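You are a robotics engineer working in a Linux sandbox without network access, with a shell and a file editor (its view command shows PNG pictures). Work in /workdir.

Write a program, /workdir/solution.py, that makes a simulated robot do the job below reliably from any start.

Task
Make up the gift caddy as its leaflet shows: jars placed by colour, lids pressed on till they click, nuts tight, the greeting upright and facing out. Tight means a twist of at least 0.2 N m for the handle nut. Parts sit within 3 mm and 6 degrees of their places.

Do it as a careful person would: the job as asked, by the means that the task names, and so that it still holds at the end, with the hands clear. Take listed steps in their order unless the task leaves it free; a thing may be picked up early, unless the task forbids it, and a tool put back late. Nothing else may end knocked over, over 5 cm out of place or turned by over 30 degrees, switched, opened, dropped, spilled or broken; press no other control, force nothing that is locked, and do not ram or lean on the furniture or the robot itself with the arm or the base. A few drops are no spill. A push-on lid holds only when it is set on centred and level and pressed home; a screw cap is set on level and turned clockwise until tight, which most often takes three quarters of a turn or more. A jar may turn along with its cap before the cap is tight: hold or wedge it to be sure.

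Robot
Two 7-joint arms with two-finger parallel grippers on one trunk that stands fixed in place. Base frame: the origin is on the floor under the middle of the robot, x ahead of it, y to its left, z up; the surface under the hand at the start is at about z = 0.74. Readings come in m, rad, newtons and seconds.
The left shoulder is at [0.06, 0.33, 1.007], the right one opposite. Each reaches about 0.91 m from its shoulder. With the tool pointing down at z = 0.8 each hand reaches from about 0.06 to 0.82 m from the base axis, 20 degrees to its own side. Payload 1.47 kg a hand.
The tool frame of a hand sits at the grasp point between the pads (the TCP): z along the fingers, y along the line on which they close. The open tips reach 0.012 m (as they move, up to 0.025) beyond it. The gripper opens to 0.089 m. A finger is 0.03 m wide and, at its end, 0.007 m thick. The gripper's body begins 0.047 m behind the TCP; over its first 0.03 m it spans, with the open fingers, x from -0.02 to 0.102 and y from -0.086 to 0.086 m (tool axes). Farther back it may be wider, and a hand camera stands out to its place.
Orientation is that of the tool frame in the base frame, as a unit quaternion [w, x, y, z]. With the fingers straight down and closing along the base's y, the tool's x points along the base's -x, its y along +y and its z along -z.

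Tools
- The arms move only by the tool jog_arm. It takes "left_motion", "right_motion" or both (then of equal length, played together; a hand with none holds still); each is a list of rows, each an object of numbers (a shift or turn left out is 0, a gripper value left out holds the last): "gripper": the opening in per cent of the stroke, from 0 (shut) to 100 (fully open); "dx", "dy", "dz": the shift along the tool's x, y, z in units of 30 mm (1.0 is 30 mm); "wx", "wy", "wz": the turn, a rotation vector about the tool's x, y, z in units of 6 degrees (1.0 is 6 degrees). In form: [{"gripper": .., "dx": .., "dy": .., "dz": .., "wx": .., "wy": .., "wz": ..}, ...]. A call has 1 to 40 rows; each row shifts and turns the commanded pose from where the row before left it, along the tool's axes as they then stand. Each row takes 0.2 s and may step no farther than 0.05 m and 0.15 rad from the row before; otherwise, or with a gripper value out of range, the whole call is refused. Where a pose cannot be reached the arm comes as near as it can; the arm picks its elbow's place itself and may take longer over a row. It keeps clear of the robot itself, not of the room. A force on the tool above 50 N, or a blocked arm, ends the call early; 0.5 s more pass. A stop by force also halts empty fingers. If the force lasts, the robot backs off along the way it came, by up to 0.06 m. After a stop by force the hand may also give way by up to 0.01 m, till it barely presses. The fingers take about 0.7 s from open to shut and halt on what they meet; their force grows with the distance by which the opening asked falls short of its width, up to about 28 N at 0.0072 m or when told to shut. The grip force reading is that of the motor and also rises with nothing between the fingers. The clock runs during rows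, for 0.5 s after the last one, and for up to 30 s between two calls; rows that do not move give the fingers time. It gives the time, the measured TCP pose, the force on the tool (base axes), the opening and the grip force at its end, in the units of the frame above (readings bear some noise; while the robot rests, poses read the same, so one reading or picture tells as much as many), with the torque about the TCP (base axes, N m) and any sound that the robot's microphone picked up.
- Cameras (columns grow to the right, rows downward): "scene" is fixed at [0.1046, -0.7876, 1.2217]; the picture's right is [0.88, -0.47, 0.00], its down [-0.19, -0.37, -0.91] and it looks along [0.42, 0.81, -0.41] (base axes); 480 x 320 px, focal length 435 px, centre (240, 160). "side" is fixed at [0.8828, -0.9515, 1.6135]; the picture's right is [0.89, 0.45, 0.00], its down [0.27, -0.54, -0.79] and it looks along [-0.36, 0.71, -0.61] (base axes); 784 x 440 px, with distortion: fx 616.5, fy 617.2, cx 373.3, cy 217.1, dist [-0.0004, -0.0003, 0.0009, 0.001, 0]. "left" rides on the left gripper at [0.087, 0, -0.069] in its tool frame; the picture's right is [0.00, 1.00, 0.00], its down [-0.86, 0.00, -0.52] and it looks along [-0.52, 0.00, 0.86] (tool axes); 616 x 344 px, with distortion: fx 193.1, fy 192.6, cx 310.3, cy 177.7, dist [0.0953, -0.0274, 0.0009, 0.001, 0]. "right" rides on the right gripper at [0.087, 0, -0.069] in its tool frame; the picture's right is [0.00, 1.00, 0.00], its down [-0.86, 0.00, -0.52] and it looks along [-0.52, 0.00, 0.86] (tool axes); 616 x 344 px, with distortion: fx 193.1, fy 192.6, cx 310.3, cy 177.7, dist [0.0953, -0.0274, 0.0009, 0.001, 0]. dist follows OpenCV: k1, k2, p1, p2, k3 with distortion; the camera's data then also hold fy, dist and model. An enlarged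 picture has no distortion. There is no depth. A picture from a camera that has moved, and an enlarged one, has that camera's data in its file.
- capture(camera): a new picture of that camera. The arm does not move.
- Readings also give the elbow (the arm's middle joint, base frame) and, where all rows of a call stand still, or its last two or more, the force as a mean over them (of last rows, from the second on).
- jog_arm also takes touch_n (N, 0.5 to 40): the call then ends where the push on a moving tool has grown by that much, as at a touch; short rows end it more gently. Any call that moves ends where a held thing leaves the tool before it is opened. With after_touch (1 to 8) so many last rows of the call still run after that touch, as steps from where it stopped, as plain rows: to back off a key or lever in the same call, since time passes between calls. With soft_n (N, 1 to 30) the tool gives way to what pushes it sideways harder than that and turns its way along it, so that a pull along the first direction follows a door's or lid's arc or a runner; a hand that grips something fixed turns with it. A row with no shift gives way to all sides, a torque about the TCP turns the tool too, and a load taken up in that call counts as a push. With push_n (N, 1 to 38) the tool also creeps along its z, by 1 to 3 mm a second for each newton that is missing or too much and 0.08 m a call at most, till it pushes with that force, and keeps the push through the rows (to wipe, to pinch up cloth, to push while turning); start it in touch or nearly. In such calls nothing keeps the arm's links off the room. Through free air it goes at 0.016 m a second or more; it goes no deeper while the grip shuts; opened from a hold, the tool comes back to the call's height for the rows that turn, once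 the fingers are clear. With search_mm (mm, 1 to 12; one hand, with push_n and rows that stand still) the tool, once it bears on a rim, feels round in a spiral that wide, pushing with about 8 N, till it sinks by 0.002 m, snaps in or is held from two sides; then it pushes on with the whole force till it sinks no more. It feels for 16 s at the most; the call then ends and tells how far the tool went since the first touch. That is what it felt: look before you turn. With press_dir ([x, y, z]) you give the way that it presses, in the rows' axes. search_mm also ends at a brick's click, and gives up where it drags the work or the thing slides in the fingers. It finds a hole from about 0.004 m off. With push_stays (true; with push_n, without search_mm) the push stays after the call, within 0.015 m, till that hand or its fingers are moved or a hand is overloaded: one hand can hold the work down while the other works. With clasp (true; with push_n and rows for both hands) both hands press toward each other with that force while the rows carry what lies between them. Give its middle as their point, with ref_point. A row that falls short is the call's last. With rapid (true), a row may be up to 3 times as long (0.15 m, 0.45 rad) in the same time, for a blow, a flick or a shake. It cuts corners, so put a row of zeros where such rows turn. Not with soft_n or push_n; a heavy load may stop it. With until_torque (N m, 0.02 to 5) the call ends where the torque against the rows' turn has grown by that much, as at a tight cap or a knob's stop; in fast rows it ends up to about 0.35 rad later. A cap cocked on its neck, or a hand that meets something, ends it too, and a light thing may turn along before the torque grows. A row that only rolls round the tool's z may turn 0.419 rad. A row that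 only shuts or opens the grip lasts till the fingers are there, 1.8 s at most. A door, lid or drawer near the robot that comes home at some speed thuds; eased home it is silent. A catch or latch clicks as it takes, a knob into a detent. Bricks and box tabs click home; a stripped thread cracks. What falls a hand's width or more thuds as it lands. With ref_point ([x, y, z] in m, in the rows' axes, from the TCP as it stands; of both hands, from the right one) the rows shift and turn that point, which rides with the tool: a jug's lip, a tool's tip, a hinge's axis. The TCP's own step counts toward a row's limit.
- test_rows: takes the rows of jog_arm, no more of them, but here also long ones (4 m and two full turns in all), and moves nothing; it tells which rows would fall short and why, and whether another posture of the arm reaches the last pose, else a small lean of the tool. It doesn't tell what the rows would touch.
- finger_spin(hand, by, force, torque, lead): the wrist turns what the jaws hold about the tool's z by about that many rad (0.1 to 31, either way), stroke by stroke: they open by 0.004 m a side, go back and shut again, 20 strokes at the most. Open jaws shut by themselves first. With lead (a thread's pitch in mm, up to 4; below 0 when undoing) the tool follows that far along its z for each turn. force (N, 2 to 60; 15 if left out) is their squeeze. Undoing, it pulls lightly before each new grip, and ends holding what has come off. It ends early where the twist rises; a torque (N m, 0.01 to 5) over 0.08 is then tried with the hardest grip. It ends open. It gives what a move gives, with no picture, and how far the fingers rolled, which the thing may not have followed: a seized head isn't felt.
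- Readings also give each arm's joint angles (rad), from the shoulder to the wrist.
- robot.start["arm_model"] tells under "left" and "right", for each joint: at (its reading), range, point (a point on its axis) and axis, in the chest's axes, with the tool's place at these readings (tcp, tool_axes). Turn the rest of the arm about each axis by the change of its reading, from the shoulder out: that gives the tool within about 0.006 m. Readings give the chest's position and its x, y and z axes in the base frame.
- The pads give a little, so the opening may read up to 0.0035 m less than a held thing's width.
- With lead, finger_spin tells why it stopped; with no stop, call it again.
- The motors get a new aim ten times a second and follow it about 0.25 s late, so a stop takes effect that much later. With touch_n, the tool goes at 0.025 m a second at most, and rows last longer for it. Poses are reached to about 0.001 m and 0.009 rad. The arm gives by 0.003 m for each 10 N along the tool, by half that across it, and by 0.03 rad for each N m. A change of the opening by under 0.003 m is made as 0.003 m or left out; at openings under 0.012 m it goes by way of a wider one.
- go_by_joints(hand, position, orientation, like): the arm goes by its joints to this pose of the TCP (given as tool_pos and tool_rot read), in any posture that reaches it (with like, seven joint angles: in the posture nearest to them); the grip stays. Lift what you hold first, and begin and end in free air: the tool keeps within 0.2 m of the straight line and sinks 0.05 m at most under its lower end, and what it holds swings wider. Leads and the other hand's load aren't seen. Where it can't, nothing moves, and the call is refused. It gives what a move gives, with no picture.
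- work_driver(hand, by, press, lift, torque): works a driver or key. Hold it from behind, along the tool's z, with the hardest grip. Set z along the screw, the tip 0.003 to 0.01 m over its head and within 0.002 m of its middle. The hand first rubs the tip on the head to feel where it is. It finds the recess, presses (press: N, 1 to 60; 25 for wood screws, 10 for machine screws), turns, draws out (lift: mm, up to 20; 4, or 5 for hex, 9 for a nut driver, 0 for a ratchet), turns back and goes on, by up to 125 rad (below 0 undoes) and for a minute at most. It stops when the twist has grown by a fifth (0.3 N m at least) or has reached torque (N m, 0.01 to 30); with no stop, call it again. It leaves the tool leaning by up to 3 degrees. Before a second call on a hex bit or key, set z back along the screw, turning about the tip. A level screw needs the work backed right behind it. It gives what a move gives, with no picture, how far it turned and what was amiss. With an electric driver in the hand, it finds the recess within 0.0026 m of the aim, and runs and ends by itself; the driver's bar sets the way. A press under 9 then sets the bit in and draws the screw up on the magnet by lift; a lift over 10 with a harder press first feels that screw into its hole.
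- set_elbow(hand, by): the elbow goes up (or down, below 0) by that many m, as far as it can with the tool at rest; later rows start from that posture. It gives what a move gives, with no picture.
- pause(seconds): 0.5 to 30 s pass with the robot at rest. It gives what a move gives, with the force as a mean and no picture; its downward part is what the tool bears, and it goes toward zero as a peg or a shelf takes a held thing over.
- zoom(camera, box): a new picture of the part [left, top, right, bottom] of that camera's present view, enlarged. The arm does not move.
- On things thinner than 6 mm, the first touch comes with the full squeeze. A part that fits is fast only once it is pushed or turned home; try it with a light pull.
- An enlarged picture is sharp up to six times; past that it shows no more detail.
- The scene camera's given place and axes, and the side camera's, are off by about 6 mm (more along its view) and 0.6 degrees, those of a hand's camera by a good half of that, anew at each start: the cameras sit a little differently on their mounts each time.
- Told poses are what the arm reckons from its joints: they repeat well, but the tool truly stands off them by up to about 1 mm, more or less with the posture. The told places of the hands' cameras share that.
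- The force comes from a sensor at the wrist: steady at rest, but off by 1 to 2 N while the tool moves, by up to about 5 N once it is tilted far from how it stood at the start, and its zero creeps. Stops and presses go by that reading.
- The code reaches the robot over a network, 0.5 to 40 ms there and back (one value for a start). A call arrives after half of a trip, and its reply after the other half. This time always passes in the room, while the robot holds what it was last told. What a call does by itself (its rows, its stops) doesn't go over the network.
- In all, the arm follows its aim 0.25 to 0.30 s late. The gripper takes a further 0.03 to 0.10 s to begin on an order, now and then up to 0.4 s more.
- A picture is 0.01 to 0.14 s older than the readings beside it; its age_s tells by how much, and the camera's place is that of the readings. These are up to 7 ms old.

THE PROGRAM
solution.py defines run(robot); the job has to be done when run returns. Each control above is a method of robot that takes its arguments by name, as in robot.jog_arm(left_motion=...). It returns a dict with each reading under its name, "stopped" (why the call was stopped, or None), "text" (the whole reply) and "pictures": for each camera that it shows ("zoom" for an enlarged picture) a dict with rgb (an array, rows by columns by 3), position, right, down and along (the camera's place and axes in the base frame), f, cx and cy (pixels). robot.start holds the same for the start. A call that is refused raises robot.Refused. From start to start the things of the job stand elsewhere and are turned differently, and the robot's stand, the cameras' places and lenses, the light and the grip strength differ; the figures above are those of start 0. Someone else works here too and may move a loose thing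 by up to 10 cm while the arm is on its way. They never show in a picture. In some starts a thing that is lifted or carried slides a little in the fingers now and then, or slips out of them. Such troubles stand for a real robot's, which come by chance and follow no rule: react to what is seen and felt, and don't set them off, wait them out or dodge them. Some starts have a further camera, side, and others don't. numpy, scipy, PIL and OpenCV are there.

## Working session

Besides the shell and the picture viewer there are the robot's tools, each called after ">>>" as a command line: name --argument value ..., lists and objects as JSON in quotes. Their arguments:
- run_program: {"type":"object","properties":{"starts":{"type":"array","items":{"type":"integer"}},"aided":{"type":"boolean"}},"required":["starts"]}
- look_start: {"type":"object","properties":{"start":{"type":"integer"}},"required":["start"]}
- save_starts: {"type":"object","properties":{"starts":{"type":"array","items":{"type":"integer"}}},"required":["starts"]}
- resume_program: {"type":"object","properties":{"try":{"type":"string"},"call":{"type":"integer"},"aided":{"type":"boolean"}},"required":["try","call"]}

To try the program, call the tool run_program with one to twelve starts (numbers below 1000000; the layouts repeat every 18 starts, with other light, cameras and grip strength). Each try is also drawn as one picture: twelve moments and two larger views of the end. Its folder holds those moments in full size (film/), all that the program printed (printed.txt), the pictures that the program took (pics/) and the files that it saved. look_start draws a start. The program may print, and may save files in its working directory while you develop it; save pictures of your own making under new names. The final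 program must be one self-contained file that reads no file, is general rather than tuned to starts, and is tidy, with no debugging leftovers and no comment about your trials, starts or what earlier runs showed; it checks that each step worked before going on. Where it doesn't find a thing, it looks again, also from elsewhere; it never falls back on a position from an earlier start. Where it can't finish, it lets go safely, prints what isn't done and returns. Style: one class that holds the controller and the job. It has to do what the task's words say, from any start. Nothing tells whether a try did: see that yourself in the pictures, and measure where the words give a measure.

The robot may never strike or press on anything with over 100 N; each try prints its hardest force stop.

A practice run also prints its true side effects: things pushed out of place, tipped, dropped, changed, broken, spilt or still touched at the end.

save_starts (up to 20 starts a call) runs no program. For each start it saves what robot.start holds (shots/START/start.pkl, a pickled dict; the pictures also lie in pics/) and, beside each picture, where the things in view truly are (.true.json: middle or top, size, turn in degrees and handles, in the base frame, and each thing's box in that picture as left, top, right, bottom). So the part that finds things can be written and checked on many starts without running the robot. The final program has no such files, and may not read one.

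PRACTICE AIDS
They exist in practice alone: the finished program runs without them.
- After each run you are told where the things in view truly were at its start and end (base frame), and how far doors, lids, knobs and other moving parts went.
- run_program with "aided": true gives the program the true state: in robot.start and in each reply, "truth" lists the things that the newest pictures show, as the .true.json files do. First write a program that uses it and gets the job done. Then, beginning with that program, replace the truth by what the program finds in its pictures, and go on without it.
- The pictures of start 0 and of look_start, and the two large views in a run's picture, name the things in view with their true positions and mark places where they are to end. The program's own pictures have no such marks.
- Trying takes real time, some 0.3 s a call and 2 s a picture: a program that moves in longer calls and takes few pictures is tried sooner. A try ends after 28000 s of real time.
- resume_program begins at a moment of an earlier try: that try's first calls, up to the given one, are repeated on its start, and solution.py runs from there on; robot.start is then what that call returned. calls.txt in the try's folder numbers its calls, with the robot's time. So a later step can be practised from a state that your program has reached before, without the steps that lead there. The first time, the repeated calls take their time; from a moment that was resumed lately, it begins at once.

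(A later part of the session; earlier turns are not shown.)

```bash
cd /workdir; cat src/p5_control.py
```

```text
# ---------------------------------------------------------------- the controller and the job

def remembered(method):
    """Work a plan out only once for the same arguments, till the job forgets its plans."""
    @wraps(method)
    def recall(self, *arguments):
        key = method, *(value.tobytes() if isinstance(value, np.ndarray) else id(value) if isinstance(value, Record) else value
                        for value in arguments)
        if key not in self.plans:
            self.plans[key] = method(self, *arguments)
        return self.plans[key]

    return recall


class CaddyJob:
    """Drives the two arms through the leaflet's steps. A step that goes wrong raises RuntimeError."""

    def __init__(self, robot):
        self.robot = robot
        self.state = robot.start
        chest = pose(self.state["chest position"])
        self.chains = {hand: arm_chain(self.state["arm_model"][hand], chest) for hand in HANDS}
        self.aim = {hand: self.tool(hand) for hand in HANDS}
        self.aim_exact = dict.fromkeys(HANDS, False)
        self.mount = dict.fromkeys(HANDS, MOUNT)
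        self.gains = {}
        self.held = dict.fromkeys(HANDS)
        self.board = Record(name="board", model=MODELS["board"], frame=None)
        self.caddy = Record(name="caddy", model=MODELS["caddy"], frame=None)
        self.leaflet = Record(name="leaflet", model=MODELS["leaflet"], frame=None)
        self.racks = []
        self.things = [Record(name=f"{kind} {i}", kind=kind, model=MODELS[kind], frame=None, home=None, studied=False,
                              last_seen=None, grasp=None, in_hand=None, put=None, picks=0, tries=0, bumps=0)
                       for i, (kind, _, _) in enumerate(sum(STEPS, []))]
        self.steps = [[Record(name=f"place {i}", kind=kind, anchor=self.caddy, home=home, entry=entry * MM, thing=None)
                       for i, (kind, home, entry) in enumerate(step)] for step in STEPS]
        self.failures = Counter()
        self.plans = {}

    # ------------------------------------------------------------ readings and the room

    def call(self, control, **arguments):
        """Use one of the robot's controls, and notice if a hand has lost its load. Returns why it stopped, or None."""
        try:
            self.state = getattr(self.robot, control)(**arguments)
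        except self.robot.Refused as refusal:
            raise RuntimeError(f"{control} was refused: {refusal}") from None
        stopped = self.state["stopped"]
        for hand, thing in self.held.items():
            if thing and ("left the tool" in (stopped or "") or self.opening(hand) < max(thing.grasp.width - 0.008, MM)):
                self.lose_aim(hand)
                thing.last_seen = carry(self.tool(hand) @ thing.in_hand, thing.model.middle)
                self.held[hand] = thing.frame = None
                raise RuntimeError(f"the {thing.kind} slipped out")
        return stopped

    def tool(self, hand):
        w, x, y, z = self.state[hand + "_tool_rot"]
        return pose(self.state[hand + "_tool_pos"], Rotation.from_quat([x, y, z, w]).as_matrix())

    def opening(self, hand):
        return self.state[hand + "_opening"]

    def joints(self, hand):
        return np.array(self.state[hand + "_joint angles"])

    def bodies(self, hand, frame=pose()):
        """The hand and what it holds, each with its pose in the tool's frame, or with the tool at the given pose."""
        thing = self.held[hand]
        return [(hand_at(self.opening(hand)), frame)] + ([(thing.model, frame @ thing.in_hand)] if thing else [])

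    def supports(self):
        return [(self.board.model, self.board.frame), (TABLE, self.board.frame)]

    def obstacles(self, *without):
        """What stands on the board and the table, as far as it is known."""
        return [(thing.model, thing.frame) for thing in (self.caddy, self.leaflet, *self.racks, *self.things)
                if thing.frame is not None and thing not in without and thing not in self.held.values()]

    def place_caddy(self, frame):
        self.caddy.frame = frame
        for thing in self.things:
            if thing.home is not None:
                thing.frame = frame @ thing.home

    # ------------------------------------------------------------ moving

    def jog(self, hand, poses, **options):
        """Lead the tool through the poses, one row each. Returns why it stopped, or None."""
        for first in range(0, len(poses), 40):
            way, rows = [self.aim[hand], *poses[first:first + 40]], []
            for before, after in zip(way, way[1:]):
                step = inverse(before) @ after
                values = np.r_[step[:3, 3] / 0.03, turn_vector(step) / np.radians(6)].round(7)
                rows.append(dict(zip(("dx", "dy", "dz", "wx", "wy", "wz"), map(float, values))))
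            stopped = self.call("jog_arm", **{hand + "_motion": rows}, **options)
            self.aim[hand] = way[-1]
            if stopped:
                self.lose_aim(hand)
                if "row's line" in stopped:
                    line = [blend(a, b, share) for a, b in zip(way, way[1:]) for share in np.linspace(0, 1, 21)]
                    self.aim[hand] = min(line, key=lambda frame: stride(frame, self.aim[hand], 0.005))
                return stopped
        return None

    def lose_aim(self, hand):
        self.aim[hand], self.aim_exact[hand] = self.tool(hand), False

    def through(self, hand, waypoints, step=0.025):
        """The poses of the rows that lead straight from one waypoint to the next."""
        return [frame for a, b in zip([self.aim[hand], *waypoints], waypoints) for frame in straight(a, b, step)]

    def move(self, hand, *waypoints, step=0.025, settle=3):
        """Go through free air from waypoint to waypoint, and let the arm come to rest."""
        stopped = self.jog(hand, self.through(hand, waypoints, step) + [waypoints[-1]] * settle)
        if stopped:
            raise RuntimeError(stopped)
        if np.linalg.norm(self.tool(hand)[:3, 3] - waypoints[-1][:3, 3]) > 0.005:
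            self.lose_aim(hand)
            raise RuntimeError(f"the {hand} hand fell short")

    def creep(self, hand, *waypoints, step=0.02):
        """Go from waypoint to waypoint, ready to stop at a touch."""
        if self.jog(hand, self.through(hand, waypoints, step) + [waypoints[-1]] * 3, touch_n=8):
            raise RuntimeError("something is in the way")

    def arrive(self, hand, goal):
        """Bring the tool exactly to a pose close by. Returns the shift by which its aim had to be put off for that.

        The motors leave out small steps, so each try comes from a little farther off.
        """
        shift = pose()
        for _ in range(3):
            self.move(hand, shift @ lifted(goal, 0.004) @ spin(2, 1.6), shift @ goal, step=0.012)
            miss = (goal - self.tool(hand))[:3, 3] * (1, 1, 0)
            print("ARRIVE", show(self.tool(hand), goal), end=" ")  # DEV
            if np.linalg.norm(miss) < 0.7 * MM:
                break
            shift = pose(0.8 * miss) @ shift
        return self.aim[hand] @ inverse(goal)

    def posture(self, hand, frame):
        """Joint angles that reach the pose with the arm clear of the room, or None."""
        for swing in SWINGS:
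            angles = joints_for(self.chains[hand], frame, swing)
            if angles is not None and arm_clear(self.chains[hand], angles, self.board.frame):
                return angles
            if angles is None and not swing:
                break
        return None

    def set_posture(self, hand, swing):
        """Bring the elbow back to its place. Going by the joints also tells the exact pose that the arm is commanded to."""
        goal = self.aim[hand]
        angles = joints_for(self.chains[hand], goal, swing)
        if angles is None or abs(angles[6] - self.joints(hand)[6]) > 2 \
                or (abs(self.joints(hand)[2] - swing) < 0.25 and (self.aim_exact[hand] or self.held[hand])):
            return
        x, y, z, w = map(float, Rotation.from_matrix(goal[:3, :3]).as_quat())
        stopped = self.call("go_by_joints", hand=hand, position=goal[:3, 3].tolist(), orientation=[w, x, y, z],
                            like=angles.tolist())
        self.aim_exact[hand] = True
        if stopped:
            self.lose_aim(hand)
            raise RuntimeError(stopped)

    def ladder(self, hand, frame, height):
        """Poses that lead from this one up by the height, drawn toward the shoulder where the arm needs it, or None."""
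        chain = self.chains[hand]
        inward = unit((chain.points[0] - frame[:3, 3]) * (1, 1, 0))
        rungs, pull = [frame], 0.0
        for rise in np.linspace(0, height, int(np.ceil(max(height - MM, 0) / 0.02)) + 1)[1:]:
            while stretch(chain, pose(UP * rise + inward * pull) @ frame) > FULL_STRETCH - 0.003:
                pull += 0.003
                if pull > rise + 0.01:
                    return None
            rungs.append(pose(UP * rise + inward * pull) @ frame)
        return rungs

    def way_out(self, hand, frame, fingers):
        """Poses that lead the empty hand from this one back along its fingers and up above everything, or None."""
        backed = frame @ pose((0, 0, -0.012 - 0.06 * abs(frame[2, 1])))
        rungs = self.ladder(hand, backed, SAFE_Z - lowest([(fingers, pose())], backed))
        return rungs and [frame, *rungs]

    def crossing(self, hand, goal, swing):
        """Poses that lead to the goal by an even change of the joints, or None."""
        chain = self.chains[hand]
        begin, end = (joints_for(chain, frame, swing) for frame in (self.aim[hand], goal))
        if end is None:
            return None
        if begin is None or abs(begin[6] - self.joints(hand)[6]) > 2:
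            begin = self.joints(hand)
        errors = inverse(forward(chain, begin)[0]) @ self.aim[hand], inverse(forward(chain, end)[0]) @ goal
        return np.array([forward(chain, begin + (end - begin) * share)[0] @ blend(*errors, share)
                         for share in np.linspace(0, 1, 3 + int(np.abs(end - begin) @ (50, 50, 0, 30, 25, 25, 12)))])

    def detours(self, hand, crossing):
        """The crossing as it is and bent to either side, each raised to pass over what is in its way; the best first.

        An empty hand keeps above everything. A load is carried as low as it can be, and over the board.
        """
        thing, wanting = self.held[hand], skyline(self.obstacles())
        points = np.vstack([carry(place, body.hull) for body, place in self.bodies(hand)])
        points = points @ crossing[:, :3, :3].transpose(0, 2, 1)
        floor = crossing[:, 2, 3].copy()
        if thing:
            floor[1:-1] = 0
        else:
            floor = np.maximum(floor, SAFE_Z - 0.002 - points[..., 2].min(1))
        shares, line = np.linspace(0, 1, len(crossing))[:, None], (crossing[-1] - crossing[0])[:3, 3]
        aside = unit(np.cross(UP, line)) if np.hypot(*line[:2]) > 0.02 else unit(crossing[0, :3, 3] * (1, 1, 0))
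        offers = []
        for bend, skew in [(0, 1), *product((-0.04, 0.04, -0.08, 0.08, -0.13, 0.13), (0.5, 1, 2) if thing else (1,))]:
            way = crossing.copy()
            way[:, :3, 3] += bend * np.sin(np.pi * shares ** skew) * aside
            swept = points + way[:, None, :3, 3]
            run = np.r_[0, np.cumsum(np.linalg.norm(np.diff(swept[:, ::20, :2], axis=0), axis=2).mean(1))]
            needed = np.maximum(way[:, 2, 3] + wanting(swept), floor)
            way[:, 2, 3] = (needed - np.abs(run[:, None] - run)).max(1)
            steps = np.linalg.norm(np.diff(np.vstack([crossing[0, :3, 3], way[:, :3, 3], crossing[-1, :3, 3]]), axis=0), axis=1)
            cost = steps.sum() * 0.03
            if thing:
                middles = way[:, :3, :3] @ carry(thing.in_hand, thing.model.middle) + way[:, :3, 3]
                brink = distance_to(TABLE.shape, carry(inverse(self.board.frame), middles - (0.07, 0.07, 0)) * (1, 1, 0) - 0.02 * UP)
                cost += (steps[1:] + steps[:-1]) / 2 @ (middles[:, 2] - BOARD_TOP + 3 * np.maximum(brink, 0))
            offers.append((cost, way))
        return [way for _, way in sorted(offers, key=lambda offer: offer[0])]

    def route(self, hand, goal, ahead):
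        """The poses up, across and down to the goal, and a swing of the elbow that suits them and the poses ahead."""
        chain, bodies = self.chains[hand], self.bodies(hand)
        others = self.bodies(OTHER[hand], self.tool(OTHER[hand]))
        room = 0.55 * min(gap(body, end @ place, others) for end in (self.aim[hand], goal) for body, place in bodies)

        def suits(frame, swing):
            angles = joints_for(chain, frame, swing)
            return angles is not None and arm_clear(chain, angles, self.board.frame)

        for swing in SWINGS:
            crossing = self.crossing(hand, goal, swing) if all(suits(frame, swing) for frame in (goal, *ahead)) else None
            for way in self.detours(hand, crossing) if crossing is not None else ():
                up, down = (self.ladder(hand, end, (top - end)[2, 3]) for end, top in ((self.aim[hand], way[0]), (goal, way[-1])))
                if up is None or down is None:
                    continue
                way[:, :3, 3] += np.linspace((up[-1] - way[0])[:3, 3], (down[-1] - way[-1])[:3, 3], len(way))
                if all(stretch(chain, frame) < FULL_STRETCH and suits(frame, swing) for frame in way[4::4]) \
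                        and all(gap(body, frame @ place, others) >= room for frame in (*up, *way[::2], *down) for body, place in bodies):
                    return up, way, down[::-1], swing
        raise RuntimeError(f"no free way for the {hand} hand")

    def travel(self, hand, goal, ahead=()):
        """Bring the hand to a pose in free air. The elbow wanders as the wrist rolls, and is set back on the way."""
        up, way, down, swing = self.route(hand, goal, ahead)
        step = 0.03 if self.held[hand] else 0.045
        rows = self.through(hand, up[1:2], 0.007) + up[2:] + up[1:][-1:] * 2
        if abs(self.joints(hand)[2] - swing) > 0.3:
            self.move(hand, *rows, up[-1], step=step, settle=0)
            self.set_posture(hand, swing)
            rows = []
        last = mark = way[0]
        for frame, following in zip(way[1:-1], way[2:]):
            if stride(last, following, step) > 1:
                rows.append(last := frame)
                if angle_between(frame, mark) > 1.1 and angle_between(frame, goal) > 0.4:
                    self.move(hand, *rows, step=step, settle=0)
                    self.set_posture(hand, swing)
                    rows, mark = [], frame
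        self.move(hand, *rows, *down[:1] * (len(down) > 1), *down, step=step)
        self.set_posture(hand, swing)

    def park(self, hand, target=None, across=None):
        """Put the hand aside with its camera facing the target, and looking along `across` as far as it can."""
        board = np.array([0.55, 0.0]) if self.board.frame is None else self.board.frame[:2, 3]
        target = np.r_[board, 0] if target is None else target
        offers = []
        for x in (0.3, 0.37, 0.45, 0.53, 0.61):
            spot = np.array([x, board[1] + 0.4 * SIDE[hand], 1.0])
            sight = unit((target - spot) * (1, 1, 0))
            frame = pose(spot) @ spin(2, np.degrees(np.arctan2(sight[1], sight[0]))) @ spin(1, -10) @ DOWN
            slant = 1 if across is None else abs(sight @ across)
            moved = np.linalg.norm(spot - self.aim[hand][:3, 3])
            if self.posture(hand, frame) is not None and gap(hand_at(STROKE), frame, self.obstacles()) >= 0.03:
                offers.append((0.1 * moved - min(slant, 0.4), moved, frame))
        for _, moved, frame in sorted(offers, key=lambda offer: offer[0])[:1]:
            if moved > 0.01 or angle_between(frame, self.aim[hand]) > 0.35:
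                self.travel(hand, frame)

    def make_way(self, hand):
        """Get the other hand out of this one's way."""
        other = OTHER[hand]
        middle = 0.0 if self.board.frame is None else self.board.frame[1, 3]
        if abs(SIDE[other] * (self.tool(other)[1, 3] - middle) - 0.4) > 0.01:
            self.park(other)

    def set_grip(self, hand, width):
        percent = float(np.clip(100 * width / STROKE, 0, 100))
        if self.call("jog_arm", **{hand + "_motion": [{"gripper": percent}, {}]}):
            self.lose_aim(hand)
```

```bash
cd /workdir; cat src/p6_look.py
```

```text
    # ------------------------------------------------------------ looking

    def picture(self, hand, points=None, border=0.012):
        """A picture from the hand's camera, enlarged round the points (base frame) if some are given."""
        lens = self.robot.start["pictures"][hand]
        size = np.array(lens["rgb"].shape[1::-1], float)
        middle, half = size / 2, size / 2
        if points is not None:
            local = carry(inverse(self.tool(hand) @ self.mount[hand]), points)
            flat = np.clip(local[:, :2] / np.maximum(local[:, 2:], 0.02), -1.5, 1.5)
            square = (flat ** 2).sum(1, keepdims=True)
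            bent = flat * (1 + lens["dist"][0] * square + lens["dist"][1] * square ** 2)
            pixels = bent * lens["f"] + (lens["cx"], lens["cy"])
            low, high = np.clip([pixels.min(0), pixels.max(0)], 0, size)
            wanted = (high - low) / 2 + border * lens["f"] / max(np.median(local[:, 2]), 0.05)
            half = size / 2 * np.clip((wanted / half).max(), 1 / 6, 1)
            middle = np.clip((low + high) / 2, half, size - half)
        region = [int(round(v)) for v in (*(middle - half), *(middle + half))]
        shot = self.robot.zoom(camera=hand, box=region)["pictures"]["zoom"]
        if hand not in self.gains:
            self.gains[hand] = white_balance(shot["rgb"])
        axes = Rotation.from_matrix(np.array([shot["right"], shot["down"], shot["along"]]).T).as_matrix()
        tool = pose(self.tool(hand)[:3, 3], axes @ MOUNT[:3, :3].T)
        return make_view(shot, hand, tool, self.mount[hand], self.opening(hand), self.gains[hand])

    def picture_of(self, hand, thing, border=0.012):
        return self.picture(hand, carry(thing.frame, thing.model.hull), border)

    def viewpoints(self, hand, target, distance, pitch):
        """Poses from which the hand's camera faces the target, by their wrist's roll.

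        The camera looks straight down at a pitch of 30 degrees, and the tool does at 0.
        """
        inward = unit((self.chains[hand].points[0] - target) * (1, 1, 0))
        found = []
        for yaw in range(0, 360, 20):
            facing = spin(2, yaw) @ spin(1, pitch) @ DOWN
            sight = (facing @ MOUNT)[:3, :3] @ unit(np.array([0, -0.1, 1]))
            for slant, farther in ((0, 1), (0.2, 1), (0.4, 1), (0.6, 1.1), (0.9, 1.2), (1.3, 1.35)):
                eye = target - farther * distance * unit(sight - slant * inward)
                frame = pose(eye - facing[:3, :3] @ MOUNT[:3, 3], facing)
                frame = lifted(frame, max(SAFE_Z + 0.035 - frame[2, 3], 0))
                right, down, along = carry(inverse(frame @ MOUNT), target)
                if abs(right) > along or not -0.6 < down / along < 0.25 or stretch(self.chains[hand], frame) > 0.63 \
                        or SIDE[hand] * (frame - self.board.frame)[1, 3] < -0.17:
                    continue
                angles = self.posture(hand, frame)
                if angles is not None and abs(angles[6]) < 2.3 and gap(hand_at(STROKE), frame, self.obstacles()) >= 0.03:
                    found.append((angles[6], frame))
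                    break
        return [frame for _, frame in sorted(found, key=lambda entry: entry[0])]

    def nearer_hand(self, point):
        return min(HANDS, key=lambda hand: np.linalg.norm(self.chains[hand].points[0] - point))

    def look_round(self, hand, target, radius, distance, shares, pitch=0):
        """Pictures of what lies within the radius of the target, from viewpoints at these shares of the wrist's roll."""
        frames = self.viewpoints(hand, target, distance, pitch)
        chosen = [frames[round(share * (len(frames) - 1))] for share in shares] if frames else []
        views = []
        self.make_way(hand)
        for frame in chosen[::-1] if self.joints(hand)[6] > 0 else chosen:
            self.travel(hand, frame)
            views.append(self.picture(hand, target + rim(cylinder(radius / MM, (0, 30)), 0)))
        return views

    def overview(self, hand, y, x=0.47):
        """A wide picture from high above the table."""
        facing = spin(2, 180) @ spin(1, 31) @ DOWN
        self.make_way(hand)
        self.travel(hand, pose(np.array([x, y, 1.17]) - facing[:3, :3] @ MOUNT[:3, 3], facing))
        return self.picture(hand)

    def find_caddy(self, views, middle, reach):
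        """Find the caddy anew near the middle. Returns whether it was found."""
        contents = [thing for thing in self.things if thing.home is not None]
        offers = candidates("caddy", views, middle, reach, self.board.frame)
        if not offers or offers[0][1] < 0.3:
            return False
        frame = offers[0][0]
        if self.caddy.frame is not None and frame[:3, 0] @ self.caddy.frame[:3, 0] < 0:
            frame = frame @ spin(2, 180)
        for reaches in ((8, 6, 4), (4, 3, 2, 1)):
            inside = [(thing.model, frame @ thing.home) for thing in contents]
            frame, found = fit_pose(self.caddy.model, frame, views, inside, (10, 10, 0.01), (0.01, 0.01, 4), reaches)
        if found > 0.4:
            self.place_caddy(frame)
        return found > 0.4

    def calibrate(self, hand, views):
        """Learn how the hand's camera truly sits, from views of the caddy. Returns all the views, corrected."""
        middle = carry(self.caddy.frame, (0, 0, 0.03))
        views = views + self.look_round(hand, middle, 0.12, 0.29, (0.0, 0.5, 1.0), pitch=0)
        views = views + self.look_round(hand, middle, 0.12, 0.29, (0.25, 0.75), pitch=30)
        for _ in range(2):
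            self.mount[hand], frame, found = fit_mount(views, self.caddy.frame, self.obstacles(self.caddy))
            for view in views:
                view.camera = view.tool @ self.mount[hand]
            front, back = (coloured_share(MODELS["holder"].painted, np.array([frame @ spin(2, yaw)]), views, MM)[0]
                           for yaw in (0, 180))
            self.place_caddy(frame if front >= back else frame @ spin(2, 180))
            if front >= back:
                break
        print("CAL", hand, found, front, back)  # DEV
        if found < 0.5 or len(views) < 3:
            raise RuntimeError("the caddy did not show clearly")
        return views

    def survey(self):
        """Find the board, the caddy and the leaflet, and calibrate both cameras."""
        for attempt in range(4):
            try:
                wide = {hand: [self.overview(hand, y + 0.04 * attempt, 0.47 + 0.02 * attempt)]
                        for hand, y in (("right", -0.1), ("left", 0.3))}
                views = wide["right"] + wide["left"]
                offers = candidates("board", views, np.array([0.55, 0.05]), 0.3, None)
                if not offers or offers[0][1] < 0.6:
                    raise RuntimeError("the board was not found")
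                self.board.frame = offers[0][0]
                self.leaflet.frame = find_leaflet(views, self.board.frame)
                if not self.find_caddy(views, self.board.frame[:3, 3], 0.35):
                    raise RuntimeError("the caddy was not found")
                views = [view for hand in HANDS for view in self.calibrate(hand, wide[hand])]
                break
            except RuntimeError as trouble:
                print("Looking again:", trouble)
        else:
            raise RuntimeError("the board and the caddy were not found")
        self.board.frame, _ = fit_pose(self.board.model, self.board.frame, views, self.obstacles(),
                                       (10, 10, 0.01), (0.01, 0.01, 2), (10, 8, 6, 4, 2, 1))
        self.leaflet.frame = find_leaflet(views, self.board.frame)
        self.racks = [Record(name=f"rack {i}", model=model, frame=self.board.frame @ frame)
                      for i, (_, frame, model) in enumerate(RACKS)]
        self.take_stock([view for hand in HANDS for view in wide[hand]])

    def take_stock(self, views=()):
        """Find all loose parts afresh, with further looks from elsewhere while some are missing."""
        loose = [thing for thing in self.things if thing.home is None and thing not in self.held.values()]
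        views = list(views)
        for pitch, shares in ((30, (0.5,)), (10, (0.2, 0.8)), (0, (0.0, 0.5, 1.0))):
            for hand, y in (("right", -0.27), ("right", -0.03), ("left", 0.2), ("left", 0.42)):
                if self.held[hand] is None:
                    views += self.look_round(hand, carry(self.board.frame, (0.02, y, 0)), 0.2, 0.36, shares, pitch)
            for thing in loose:
                thing.frame, thing.studied = None, False
            wanted = Counter(thing.kind for thing in loose)
            found = find_plates(views, wanted, self.racks, self.obstacles())
            others = self.obstacles() + [(MODELS[kind], frame) for kind, frame in found]
            found += find_parts(views, wanted, carry(self.board.frame, (0, 0.08, 0)), 0.52, others, self.board.frame)
            for kind, frame in found:
                next(thing for thing in loose if thing.kind == kind and thing.frame is None).frame = frame
            if len(found) == len(loose):
                return

    def relocate(self, thing, views):
        """Measure a resting thing where it is believed to be. Returns whether it is there."""
        others = self.obstacles(thing)
        if thing.kind in PLATES:
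            frame, found = fit_pose(thing.model, thing.frame, views, others, (1, 4, 0.3), (0.01, 1, 1),
                                    (3, 2, 1, 0.5, 0.3), thing.frame)
        else:
            offers = candidates(thing.kind, [blinded(view, others) for view in views],
                                carry(thing.frame, thing.model.middle), 0.013, self.board.frame)
            if not offers or offers[0][1] < 0.2:
                return False
            frame, found = settle(thing.kind, offers[0][0], views, others, self.board.frame)
        print("SEE", thing.name, round(found, 2), (carry(frame, thing.model.middle) * 1000).round(1), round(lean(frame)))  # DEV
        if found > 0.4:
            thing.frame = min((frame @ turned for turned in symmetries(thing.kind)),
                              key=lambda twin: stride(twin, thing.frame, 1.0))
        return found > 0.4

    def track(self, anchor, views, others):
        """Measure the caddy or a rack once more. Returns whether it is where it was believed to be."""
        level = pose(np.r_[anchor.frame[:2, 3], BOARD_TOP]) @ spin(2, heading(anchor.frame))
        frame, found = fit_pose(anchor.model, level, views, self.obstacles(anchor) + others, (3, 3, 0.5), (0.05, 0.05, 1),
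                                (4, 3, 2, 1, 0.5, 0.3))
        print("TRACK", round(found, 2), show(frame, anchor.frame), end=" ")  # DEV
        if found > 0.5:
            anchor.frame = frame
            self.place_caddy(self.caddy.frame)
        return found > 0.5

    def confirm(self, thing, views, others=(), height=0.01):
        """Measure a resting thing once more. Returns whether it is where it was believed to be."""
        frame, found = fit_pose(thing.model, thing.frame, views, self.obstacles(thing) + list(others),
                                (4, 4, height), (0.01, 0.01, 0.01 if thing.kind in ROUND and lean(thing.frame) < 5 else 3),
                                (4, 3, 2, 1, 0.5, 0.3))
        print("CONFIRM", thing.name, round(found, 2), show(frame, thing.frame))  # DEV
        if found > 0.4:
            thing.frame = frame
            if thing.home is not None:
                thing.home = inverse(self.caddy.frame) @ frame
        return found > 0.4

    def watch(self, hand, points, anchor):
        """The other hand's picture of the points, set right by the anchor that shows in it too."""
        if anchor is self.board:
            return self.picture(OTHER[hand], points, 0.03)
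        view = self.picture(OTHER[hand], np.vstack([points, carry(anchor.frame, anchor.model.hull)]))
        found = align(view, anchor.model, anchor.frame, self.obstacles(anchor) + self.bodies(hand, self.tool(hand)))
        print("ALIGN", round(found, 2), show(view.camera, view.tool @ self.mount[OTHER[hand]])[-14:], end=" ")  # DEV
        return view

    def measure_load(self, hand, views):
        """Measure how the thing lies in the hand, from the hand's own view and others. Returns whether it has slid."""
        thing, tool = self.held[hand], views[0].tool
        hands = [(hand_at(self.opening(each)), self.tool(each)) for each in HANDS]
        in_hand, found = fit_load(thing.model, tool, thing.in_hand, views, self.obstacles() + hands)
        print("HELD", round(found, 2), show(in_hand, thing.in_hand), end=" ")  # DEV
        if found > 0.4:
            thing.in_hand = in_hand
        slid = max(misplacement(thing.kind, thing.in_hand, inverse(thing.grasp.frame))) > 2 * MM
        if slid:
            thing.grasp = Record(frame=inverse(thing.in_hand), width=thing.grasp.width, cost=0.0)
        return slid

    def sight(self, hand, thing, place):
        """Measure the held thing and what it goes into. Returns whether the plan for it still stands."""
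        anchor = place.anchor if place.anchor in (self.board, *self.racks) else self.caddy
        tool, goal = self.tool(hand), self.goal(place)
        load = [(thing.model, tool @ thing.in_hand)]
        both = np.vstack([carry(frame, thing.model.hull) for frame in (load[0][1], goal)])
        views = [self.picture(hand, both[carry(inverse(tool), both)[:, 0] > min(carry(thing.in_hand, thing.model.hull)[:, 0].max(), 0) - 0.03])]
        if anchor is not self.board:
            views.append(self.picture_of(hand, anchor, 0.03))
            if not self.track(anchor, views, load) and anchor is self.caddy \
                    and not self.find_caddy([self.picture(each) for each in HANDS], anchor.frame[:3, 3], 0.14):
                raise RuntimeError("the caddy is not where it was")
        watched = self.watch(hand, both, anchor)
        if place.anchor in self.things and not self.confirm(place.anchor, [views[0], watched], self.bodies(hand, tool)):
            raise RuntimeError("the jar is not where it was")
        slid = self.measure_load(hand, [views[0], watched])
        return not slid and stride(goal, self.goal(place), 0.008) < 1
```

```bash
cd /workdir; cat src/p7_plan.py
```

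```text
    # ------------------------------------------------------------ planning

    @staticmethod
    def goal(place):
        return place.anchor.frame @ place.home

    @remembered
    def stance(self, hand, thing, grasp, frame, slack):
        """The best way for the hand to have this grasp on the thing while it rests at this pose, or None."""
        chain, obstacles = self.chains[hand], self.obstacles(thing)
        fingers = hand_at(max(grasp.width + slack, 0.0125))
        offers = []
        for turned in symmetries(thing.kind):
            tool = frame @ turned @ grasp.frame
            if tool[2, 2] > -0.5:
                continue
            wrist, reach = carry(tool, (0, 0, -0.247)), stretch(chain, tool)
            roll = np.arccos(np.clip(unit((wrist - chain.points[0])[:2]) @ unit(tool[:2, 0]), -1, 1))
            beyond_middle = max(-SIDE[hand] * (point[1] - self.board.frame[1, 3]) for point in (wrist, tool[:3, 3]))
            if reach < FULL_STRETCH and beyond_middle < 0.2:
                cost = (roll / 2) ** 4 + 3 * abs(tool[2, 1]) + max(reach - 0.62, 0) * 40 + max(beyond_middle - 0.1, 0) * 10
                offers.append((cost, turned, tool))
        best = None
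        for cost, turned, tool in sorted(offers, key=lambda offer: offer[0]):
            if best and cost >= best.cost:
                break
            if gap(fingers, tool, self.supports(), 0.002) < 0.0007:
                continue
            room = gap(fingers, tool, obstacles, 0.009)
            cost += (0.009 - room) * 300
            if room >= 0.002 and not (best and cost >= best.cost) \
                    and self.can_leave(hand, tool, fingers, (thing.model, inverse(grasp.frame)), obstacles):
                best = Record(hand=hand, grasp=grasp, turned=turned, slack=slack, cost=cost)
        return best

    def can_leave(self, hand, tool, fingers, load, obstacles):
        """Whether the arm reaches this pose and can rise from it, both empty and with its load."""
        empty = self.way_out(hand, tool, fingers)
        loaded = self.ladder(hand, tool, SAFE_Z - lowest([(fingers, pose()), load], tool))
        if empty is None or loaded is None or not all(self.can_roll(hand, frame) for frame in (tool, empty[-1], loaded[-1])):
            return False
        drawn_in = [frame for frame in loaded if np.linalg.norm((frame - tool)[:2, 3]) > MM]
        return all(gap(fingers, frame, [*obstacles, (load[0], tool @ load[1])], 0.002) >= 0.002 for frame in empty[1:]) \
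            and all(gap(fingers, frame, obstacles, 0.002) >= 0.002 for frame in loaded[1:]) \
            and all(gap(load[0], frame @ load[1], obstacles, 0.004) >= 0.004 for frame in drawn_in)

    def can_roll(self, hand, frame):
        """Whether the arm reaches the pose with some roll of the wrist to spare."""
        angles = self.posture(hand, frame)
        return angles is not None and abs(angles[6]) < 2.55

    @remembered
    def free_spots(self, thing):
        """Level spots with room round them, in the board's frame, best first."""
        spots = np.array([(x, y, 0) for x in np.arange(-0.12, 0.13, 0.03) for y in np.arange(-0.33, 0.58, 0.03)])
        points = carry(self.board.frame, spots)
        room = np.min([distance_to(other.shape, carry(inverse(frame), points + 0.01 * UP))
                       for other, frame in self.obstacles(thing)], 0)
        level = np.abs(beyond(self.board.frame, points).max(1)) > thing.model.half[0] + 0.015
        reach = np.linalg.norm(points[:, None] - [chain.points[0] for chain in self.chains.values()], axis=2)
        merit = np.minimum(room, thing.model.half[:2].max() + 0.07) - 0.1 * np.abs(reach.min(1) - 0.55) - 0.03 * reach.max(1)
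        chosen = []
        for i in np.argsort(-merit):
            if level[i] and room[i] > thing.model.half[0] + 0.02 and all(np.linalg.norm(spots[i] - spot) > 0.08 for spot in chosen):
                chosen.append(spots[i] + UP * (support(self.board.frame, points[i]) - BOARD_TOP))
        return chosen[:8]

    def open_rests(self, thing, attitudes):
        """Places on the free spots for the thing in these attitudes: each as it is put down, and as it then lies."""
        model, others, places = thing.model, self.obstacles(thing), []
        for (attitude, settled), spot in product(attitudes, self.free_spots(thing)):
            home, lies = (pose(spot - carry(turned, model.middle) * (1, 1, 0) - UP * lowest([(model, pose())], turned)) @ turned
                          for turned in (attitude, settled))
            outside = beyond(self.board.frame, carry(self.board.frame @ home, model.corners)).max(1)
            if gap(model, self.board.frame @ home, others) > 0.015 and outside.min() * outside.max() > 0:
                places.append(Record(anchor=self.board, home=home, lies=lies, entry=0.01))
        return places

    @remembered
    def rests(self, thing):
        """Places where the thing can be put down and taken anew, best first. A nut may be let tip onto its face."""
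        if thing.kind in PLATES:
            return [Record(anchor=rack, home=spin(2, yaw), lies=spin(2, yaw), entry=0.008) for rack in self.racks
                    for yaw in ((0, 180) if thing.kind == "plaque" else (0,))
                    if rack.model.half[1] < thing.model.half[1] and gap(thing.model, rack.frame, self.obstacles(thing)) > 0]
        attitudes = [(spin(2, yaw), spin(2, yaw)) for yaw in ((0, 90) if thing.kind == "bar" else (0,))]
        for yaw in range(0, 360, 90):
            if thing.kind in JARS:
                attitudes.append((spin(2, yaw) @ spin(1, 90),) * 2)
            if thing.kind == "nut":
                attitudes.append((spin(2, yaw) @ spin(1, 45), pose()))
        return self.open_rests(thing, attitudes)

    @remembered
    def meeting(self, giver, thing, grasp, second):
        """Where in the air the thing can pass from this grasp to the second one, by the other hand. None if it cannot."""
        hands = giver, OTHER[giver]
        fingers = hand_at(max(grasp.width + NARROW, 0.0125)), hand_at(second.width + WIDE)
        offers = []
        for turned in symmetries(thing.kind)[::3 if thing.kind in ROUND else 1]:
            tools = grasp.frame, turned @ second.frame
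            if all(gap(fingers[i], tools[i] @ pose((0, 0, -back)), [(fingers[1 - i], tools[1 - i])], 0.008) >= 0.008
                   for i, back in ((1, 0), (1, 0.03), (0, 0.03))):
                apart = SIDE[giver] * unit(carry(tools[0], (0, 0, -0.2)) - carry(tools[1], (0, 0, -0.2)))
                abreast = spin(0, -90) @ inverse(aimed(apart)) @ pose(-thing.model.middle)
                for pitch, yaw in product(range(0, 360, 20), (0, -25, 25)):
                    frame = spin(2, yaw) @ spin(1, pitch) @ abreast
                    pointing = np.array([(frame @ tool)[:3, 2] for tool in tools])
                    if pointing[:, 2].max() < 0.15:
                        cameras = np.array([(frame @ tool)[:3, 0] for tool in tools])
                        cost = pointing[:, 2].sum() + abs(yaw) / 100 - 0.3 * (cameras @ (0.7, 0, 0.7)).sum()
                        offers.append((cost, turned, frame, tools))
        wanting = skyline(self.obstacles(thing))
        spots = carry(self.board.frame, [(x, y, 0) for x in (-0.1, -0.03, 0.04) for y in np.arange(-0.25, 0.26, 0.05)])
        for cost, turned, frame, tools in sorted(offers, key=lambda offer: offer[0])[:24]:
            poses = [(hand, body, frame @ tool @ pose((0, 0, -back)))
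                     for hand, body, tool in zip(hands, fingers, tools) for back in (0, APPROACH)]
            points = np.vstack([carry(frame, thing.model.hull), *(carry(tool, body.hull) for _, body, tool in poses)])
            raised = spots + UP * (wanting(points + spots[:, None])[:, None] + 0.012)
            for spot in raised[np.argsort(raised[:, 2] + 0.2 * np.abs(raised[:, 1]) + 0.2 * np.abs(raised[:, 0] - 0.47))[:9:2]]:
                ends = [(hand, pose(spot) @ tool) for hand, _, tool in poses]
                ends += [(hand, lifted(tool, max(SAFE_Z - lowest([(fingers[1], pose())], tool), 0))) for hand, tool in ends[1::2]]
                if all(stretch(self.chains[hand], tool) < 0.63 and self.can_roll(hand, tool) for hand, tool in ends):
                    return Record(place=None, frame=pose(spot) @ frame, second=second, turned=turned, cost=3 + cost)
        return None

    @remembered
    def best_put(self, hand, thing, grasp, place, depth):
        """What to do with the held thing, so that it reaches its place after so many changes of grasp. None if it cannot."""
        if depth == 0:
            in_hand = inverse(grasp.frame)
            tilt, aside = 90 - abs(lean(in_hand) - 90), np.hypot(*carry(in_hand, thing.model.middle)[:2])
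            fit = {"nut": tilt < 3.5 and aside < 2.2 * MM, "lid": tilt < 13}.get(thing.kind, True)
            stance = fit and self.stance(hand, thing, grasp, self.goal(place), NARROW)
            return Record(**vars(stance), place=place) if stance else None
        for rest in self.rests(thing):
            stance = self.stance(hand, thing, grasp, self.goal(rest), NARROW)
            if stance and stance.cost < 4 and self.best_pick(thing, rest.anchor.frame @ rest.lies, place, depth - 1):
                return Record(**vars(stance), place=rest)
        for second, put in self.best_grasps(OTHER[hand], thing, place, depth - 1):
            meeting = self.meeting(hand, thing, grasp, second)
            if meeting:
                return Record(**{**vars(meeting), "cost": meeting.cost + second.cost + put.cost})
        return None

    @remembered
    def best_grasps(self, hand, thing, place, depth):
        """The grasps from which the hand can bring the thing to its place, each with its put, best first."""
        found = []
        for grasp in grasps(thing.kind):
            put = len(found) < (8 if depth else 24) and self.best_put(hand, thing, grasp, place, depth)
            if put:
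                found.append((grasp, put))
        return sorted(found, key=lambda entry: entry[0].cost + entry[1].cost)

    @remembered
    def best_pick(self, thing, frame, place, depth):
        """How to take the thing from this pose, so that it reaches its place after so many changes of grasp, or None."""
        best, least, count = None, np.inf, 0
        for grasp, hand in product(grasps(thing.kind), HANDS):
            cost = grasp.cost + 0.7 * self.failures[thing.name, hand, id(grasp)]
            if cost >= least or (depth and count >= 4):
                continue
            pick = self.stance(hand, thing, grasp, frame, WIDE) or self.stance(hand, thing, grasp, frame, NARROW)
            cost += pick.cost + (pick.slack == NARROW) if pick else np.inf
            put = cost < least and self.best_put(hand, thing, grasp, place, depth)
            if put:
                count += 1
                if cost + put.cost < least:
                    best, least = Record(**vars(pick), put=put, total=cost + put.cost), cost + put.cost
        return best

    def choose(self, places):
        """The next thing to take and how to take it, or None if none can be brought to its place."""
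        self.plans = {}
        pairs = [(thing, place) for place in places for thing in self.things
                 if thing.kind == place.kind and thing.home is None and thing.frame is not None]
        pairs.sort(key=lambda pair: (not self.seated(*pair, 0.006), np.linalg.norm((pair[0].frame - self.caddy.frame)[:3, 3])))
        for depth, (thing, place) in product(range(3), pairs):
            pick = self.best_pick(thing, thing.frame, place, depth)
            if pick:
                return thing, pick
        return None

    def replan(self, hand, thing, places):
        """What to do next with the held thing. If nothing leads on, it is put down wherever that can be done."""
        self.plans = {}
        for depth, place in product(range(3), places):
            put = place.kind == thing.kind and self.best_put(hand, thing, thing.grasp, place, depth)
            if put:
                return put
        return self.put_aside(hand, thing)

    def put_aside(self, hand, thing):
        """A put for the held thing on any rest, be it just as it hangs in the hand."""
        self.plans = {}
        hanging = [(spin(2, yaw) @ DOWN @ thing.in_hand,) * 2 for yaw in (180, 90, 270)]
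        for rest in self.rests(thing) + self.open_rests(thing, hanging):
            stance = self.stance(hand, thing, thing.grasp, self.goal(rest), NARROW)
            if stance:
                return Record(**vars(stance), place=rest)
        raise RuntimeError(f"there is nowhere to put the {thing.kind}")

    def seated(self, thing, place, tolerance):
        """Whether the thing sits in its place, but for the pressing of a lid or the turning of a nut."""
        aside, height = misplacement(thing.kind, thing.frame, self.goal(place))
        return aside < tolerance and height < tolerance + {"lid": 2 * MM, "nut": place.entry}.get(thing.kind, 0.5 * MM)
```

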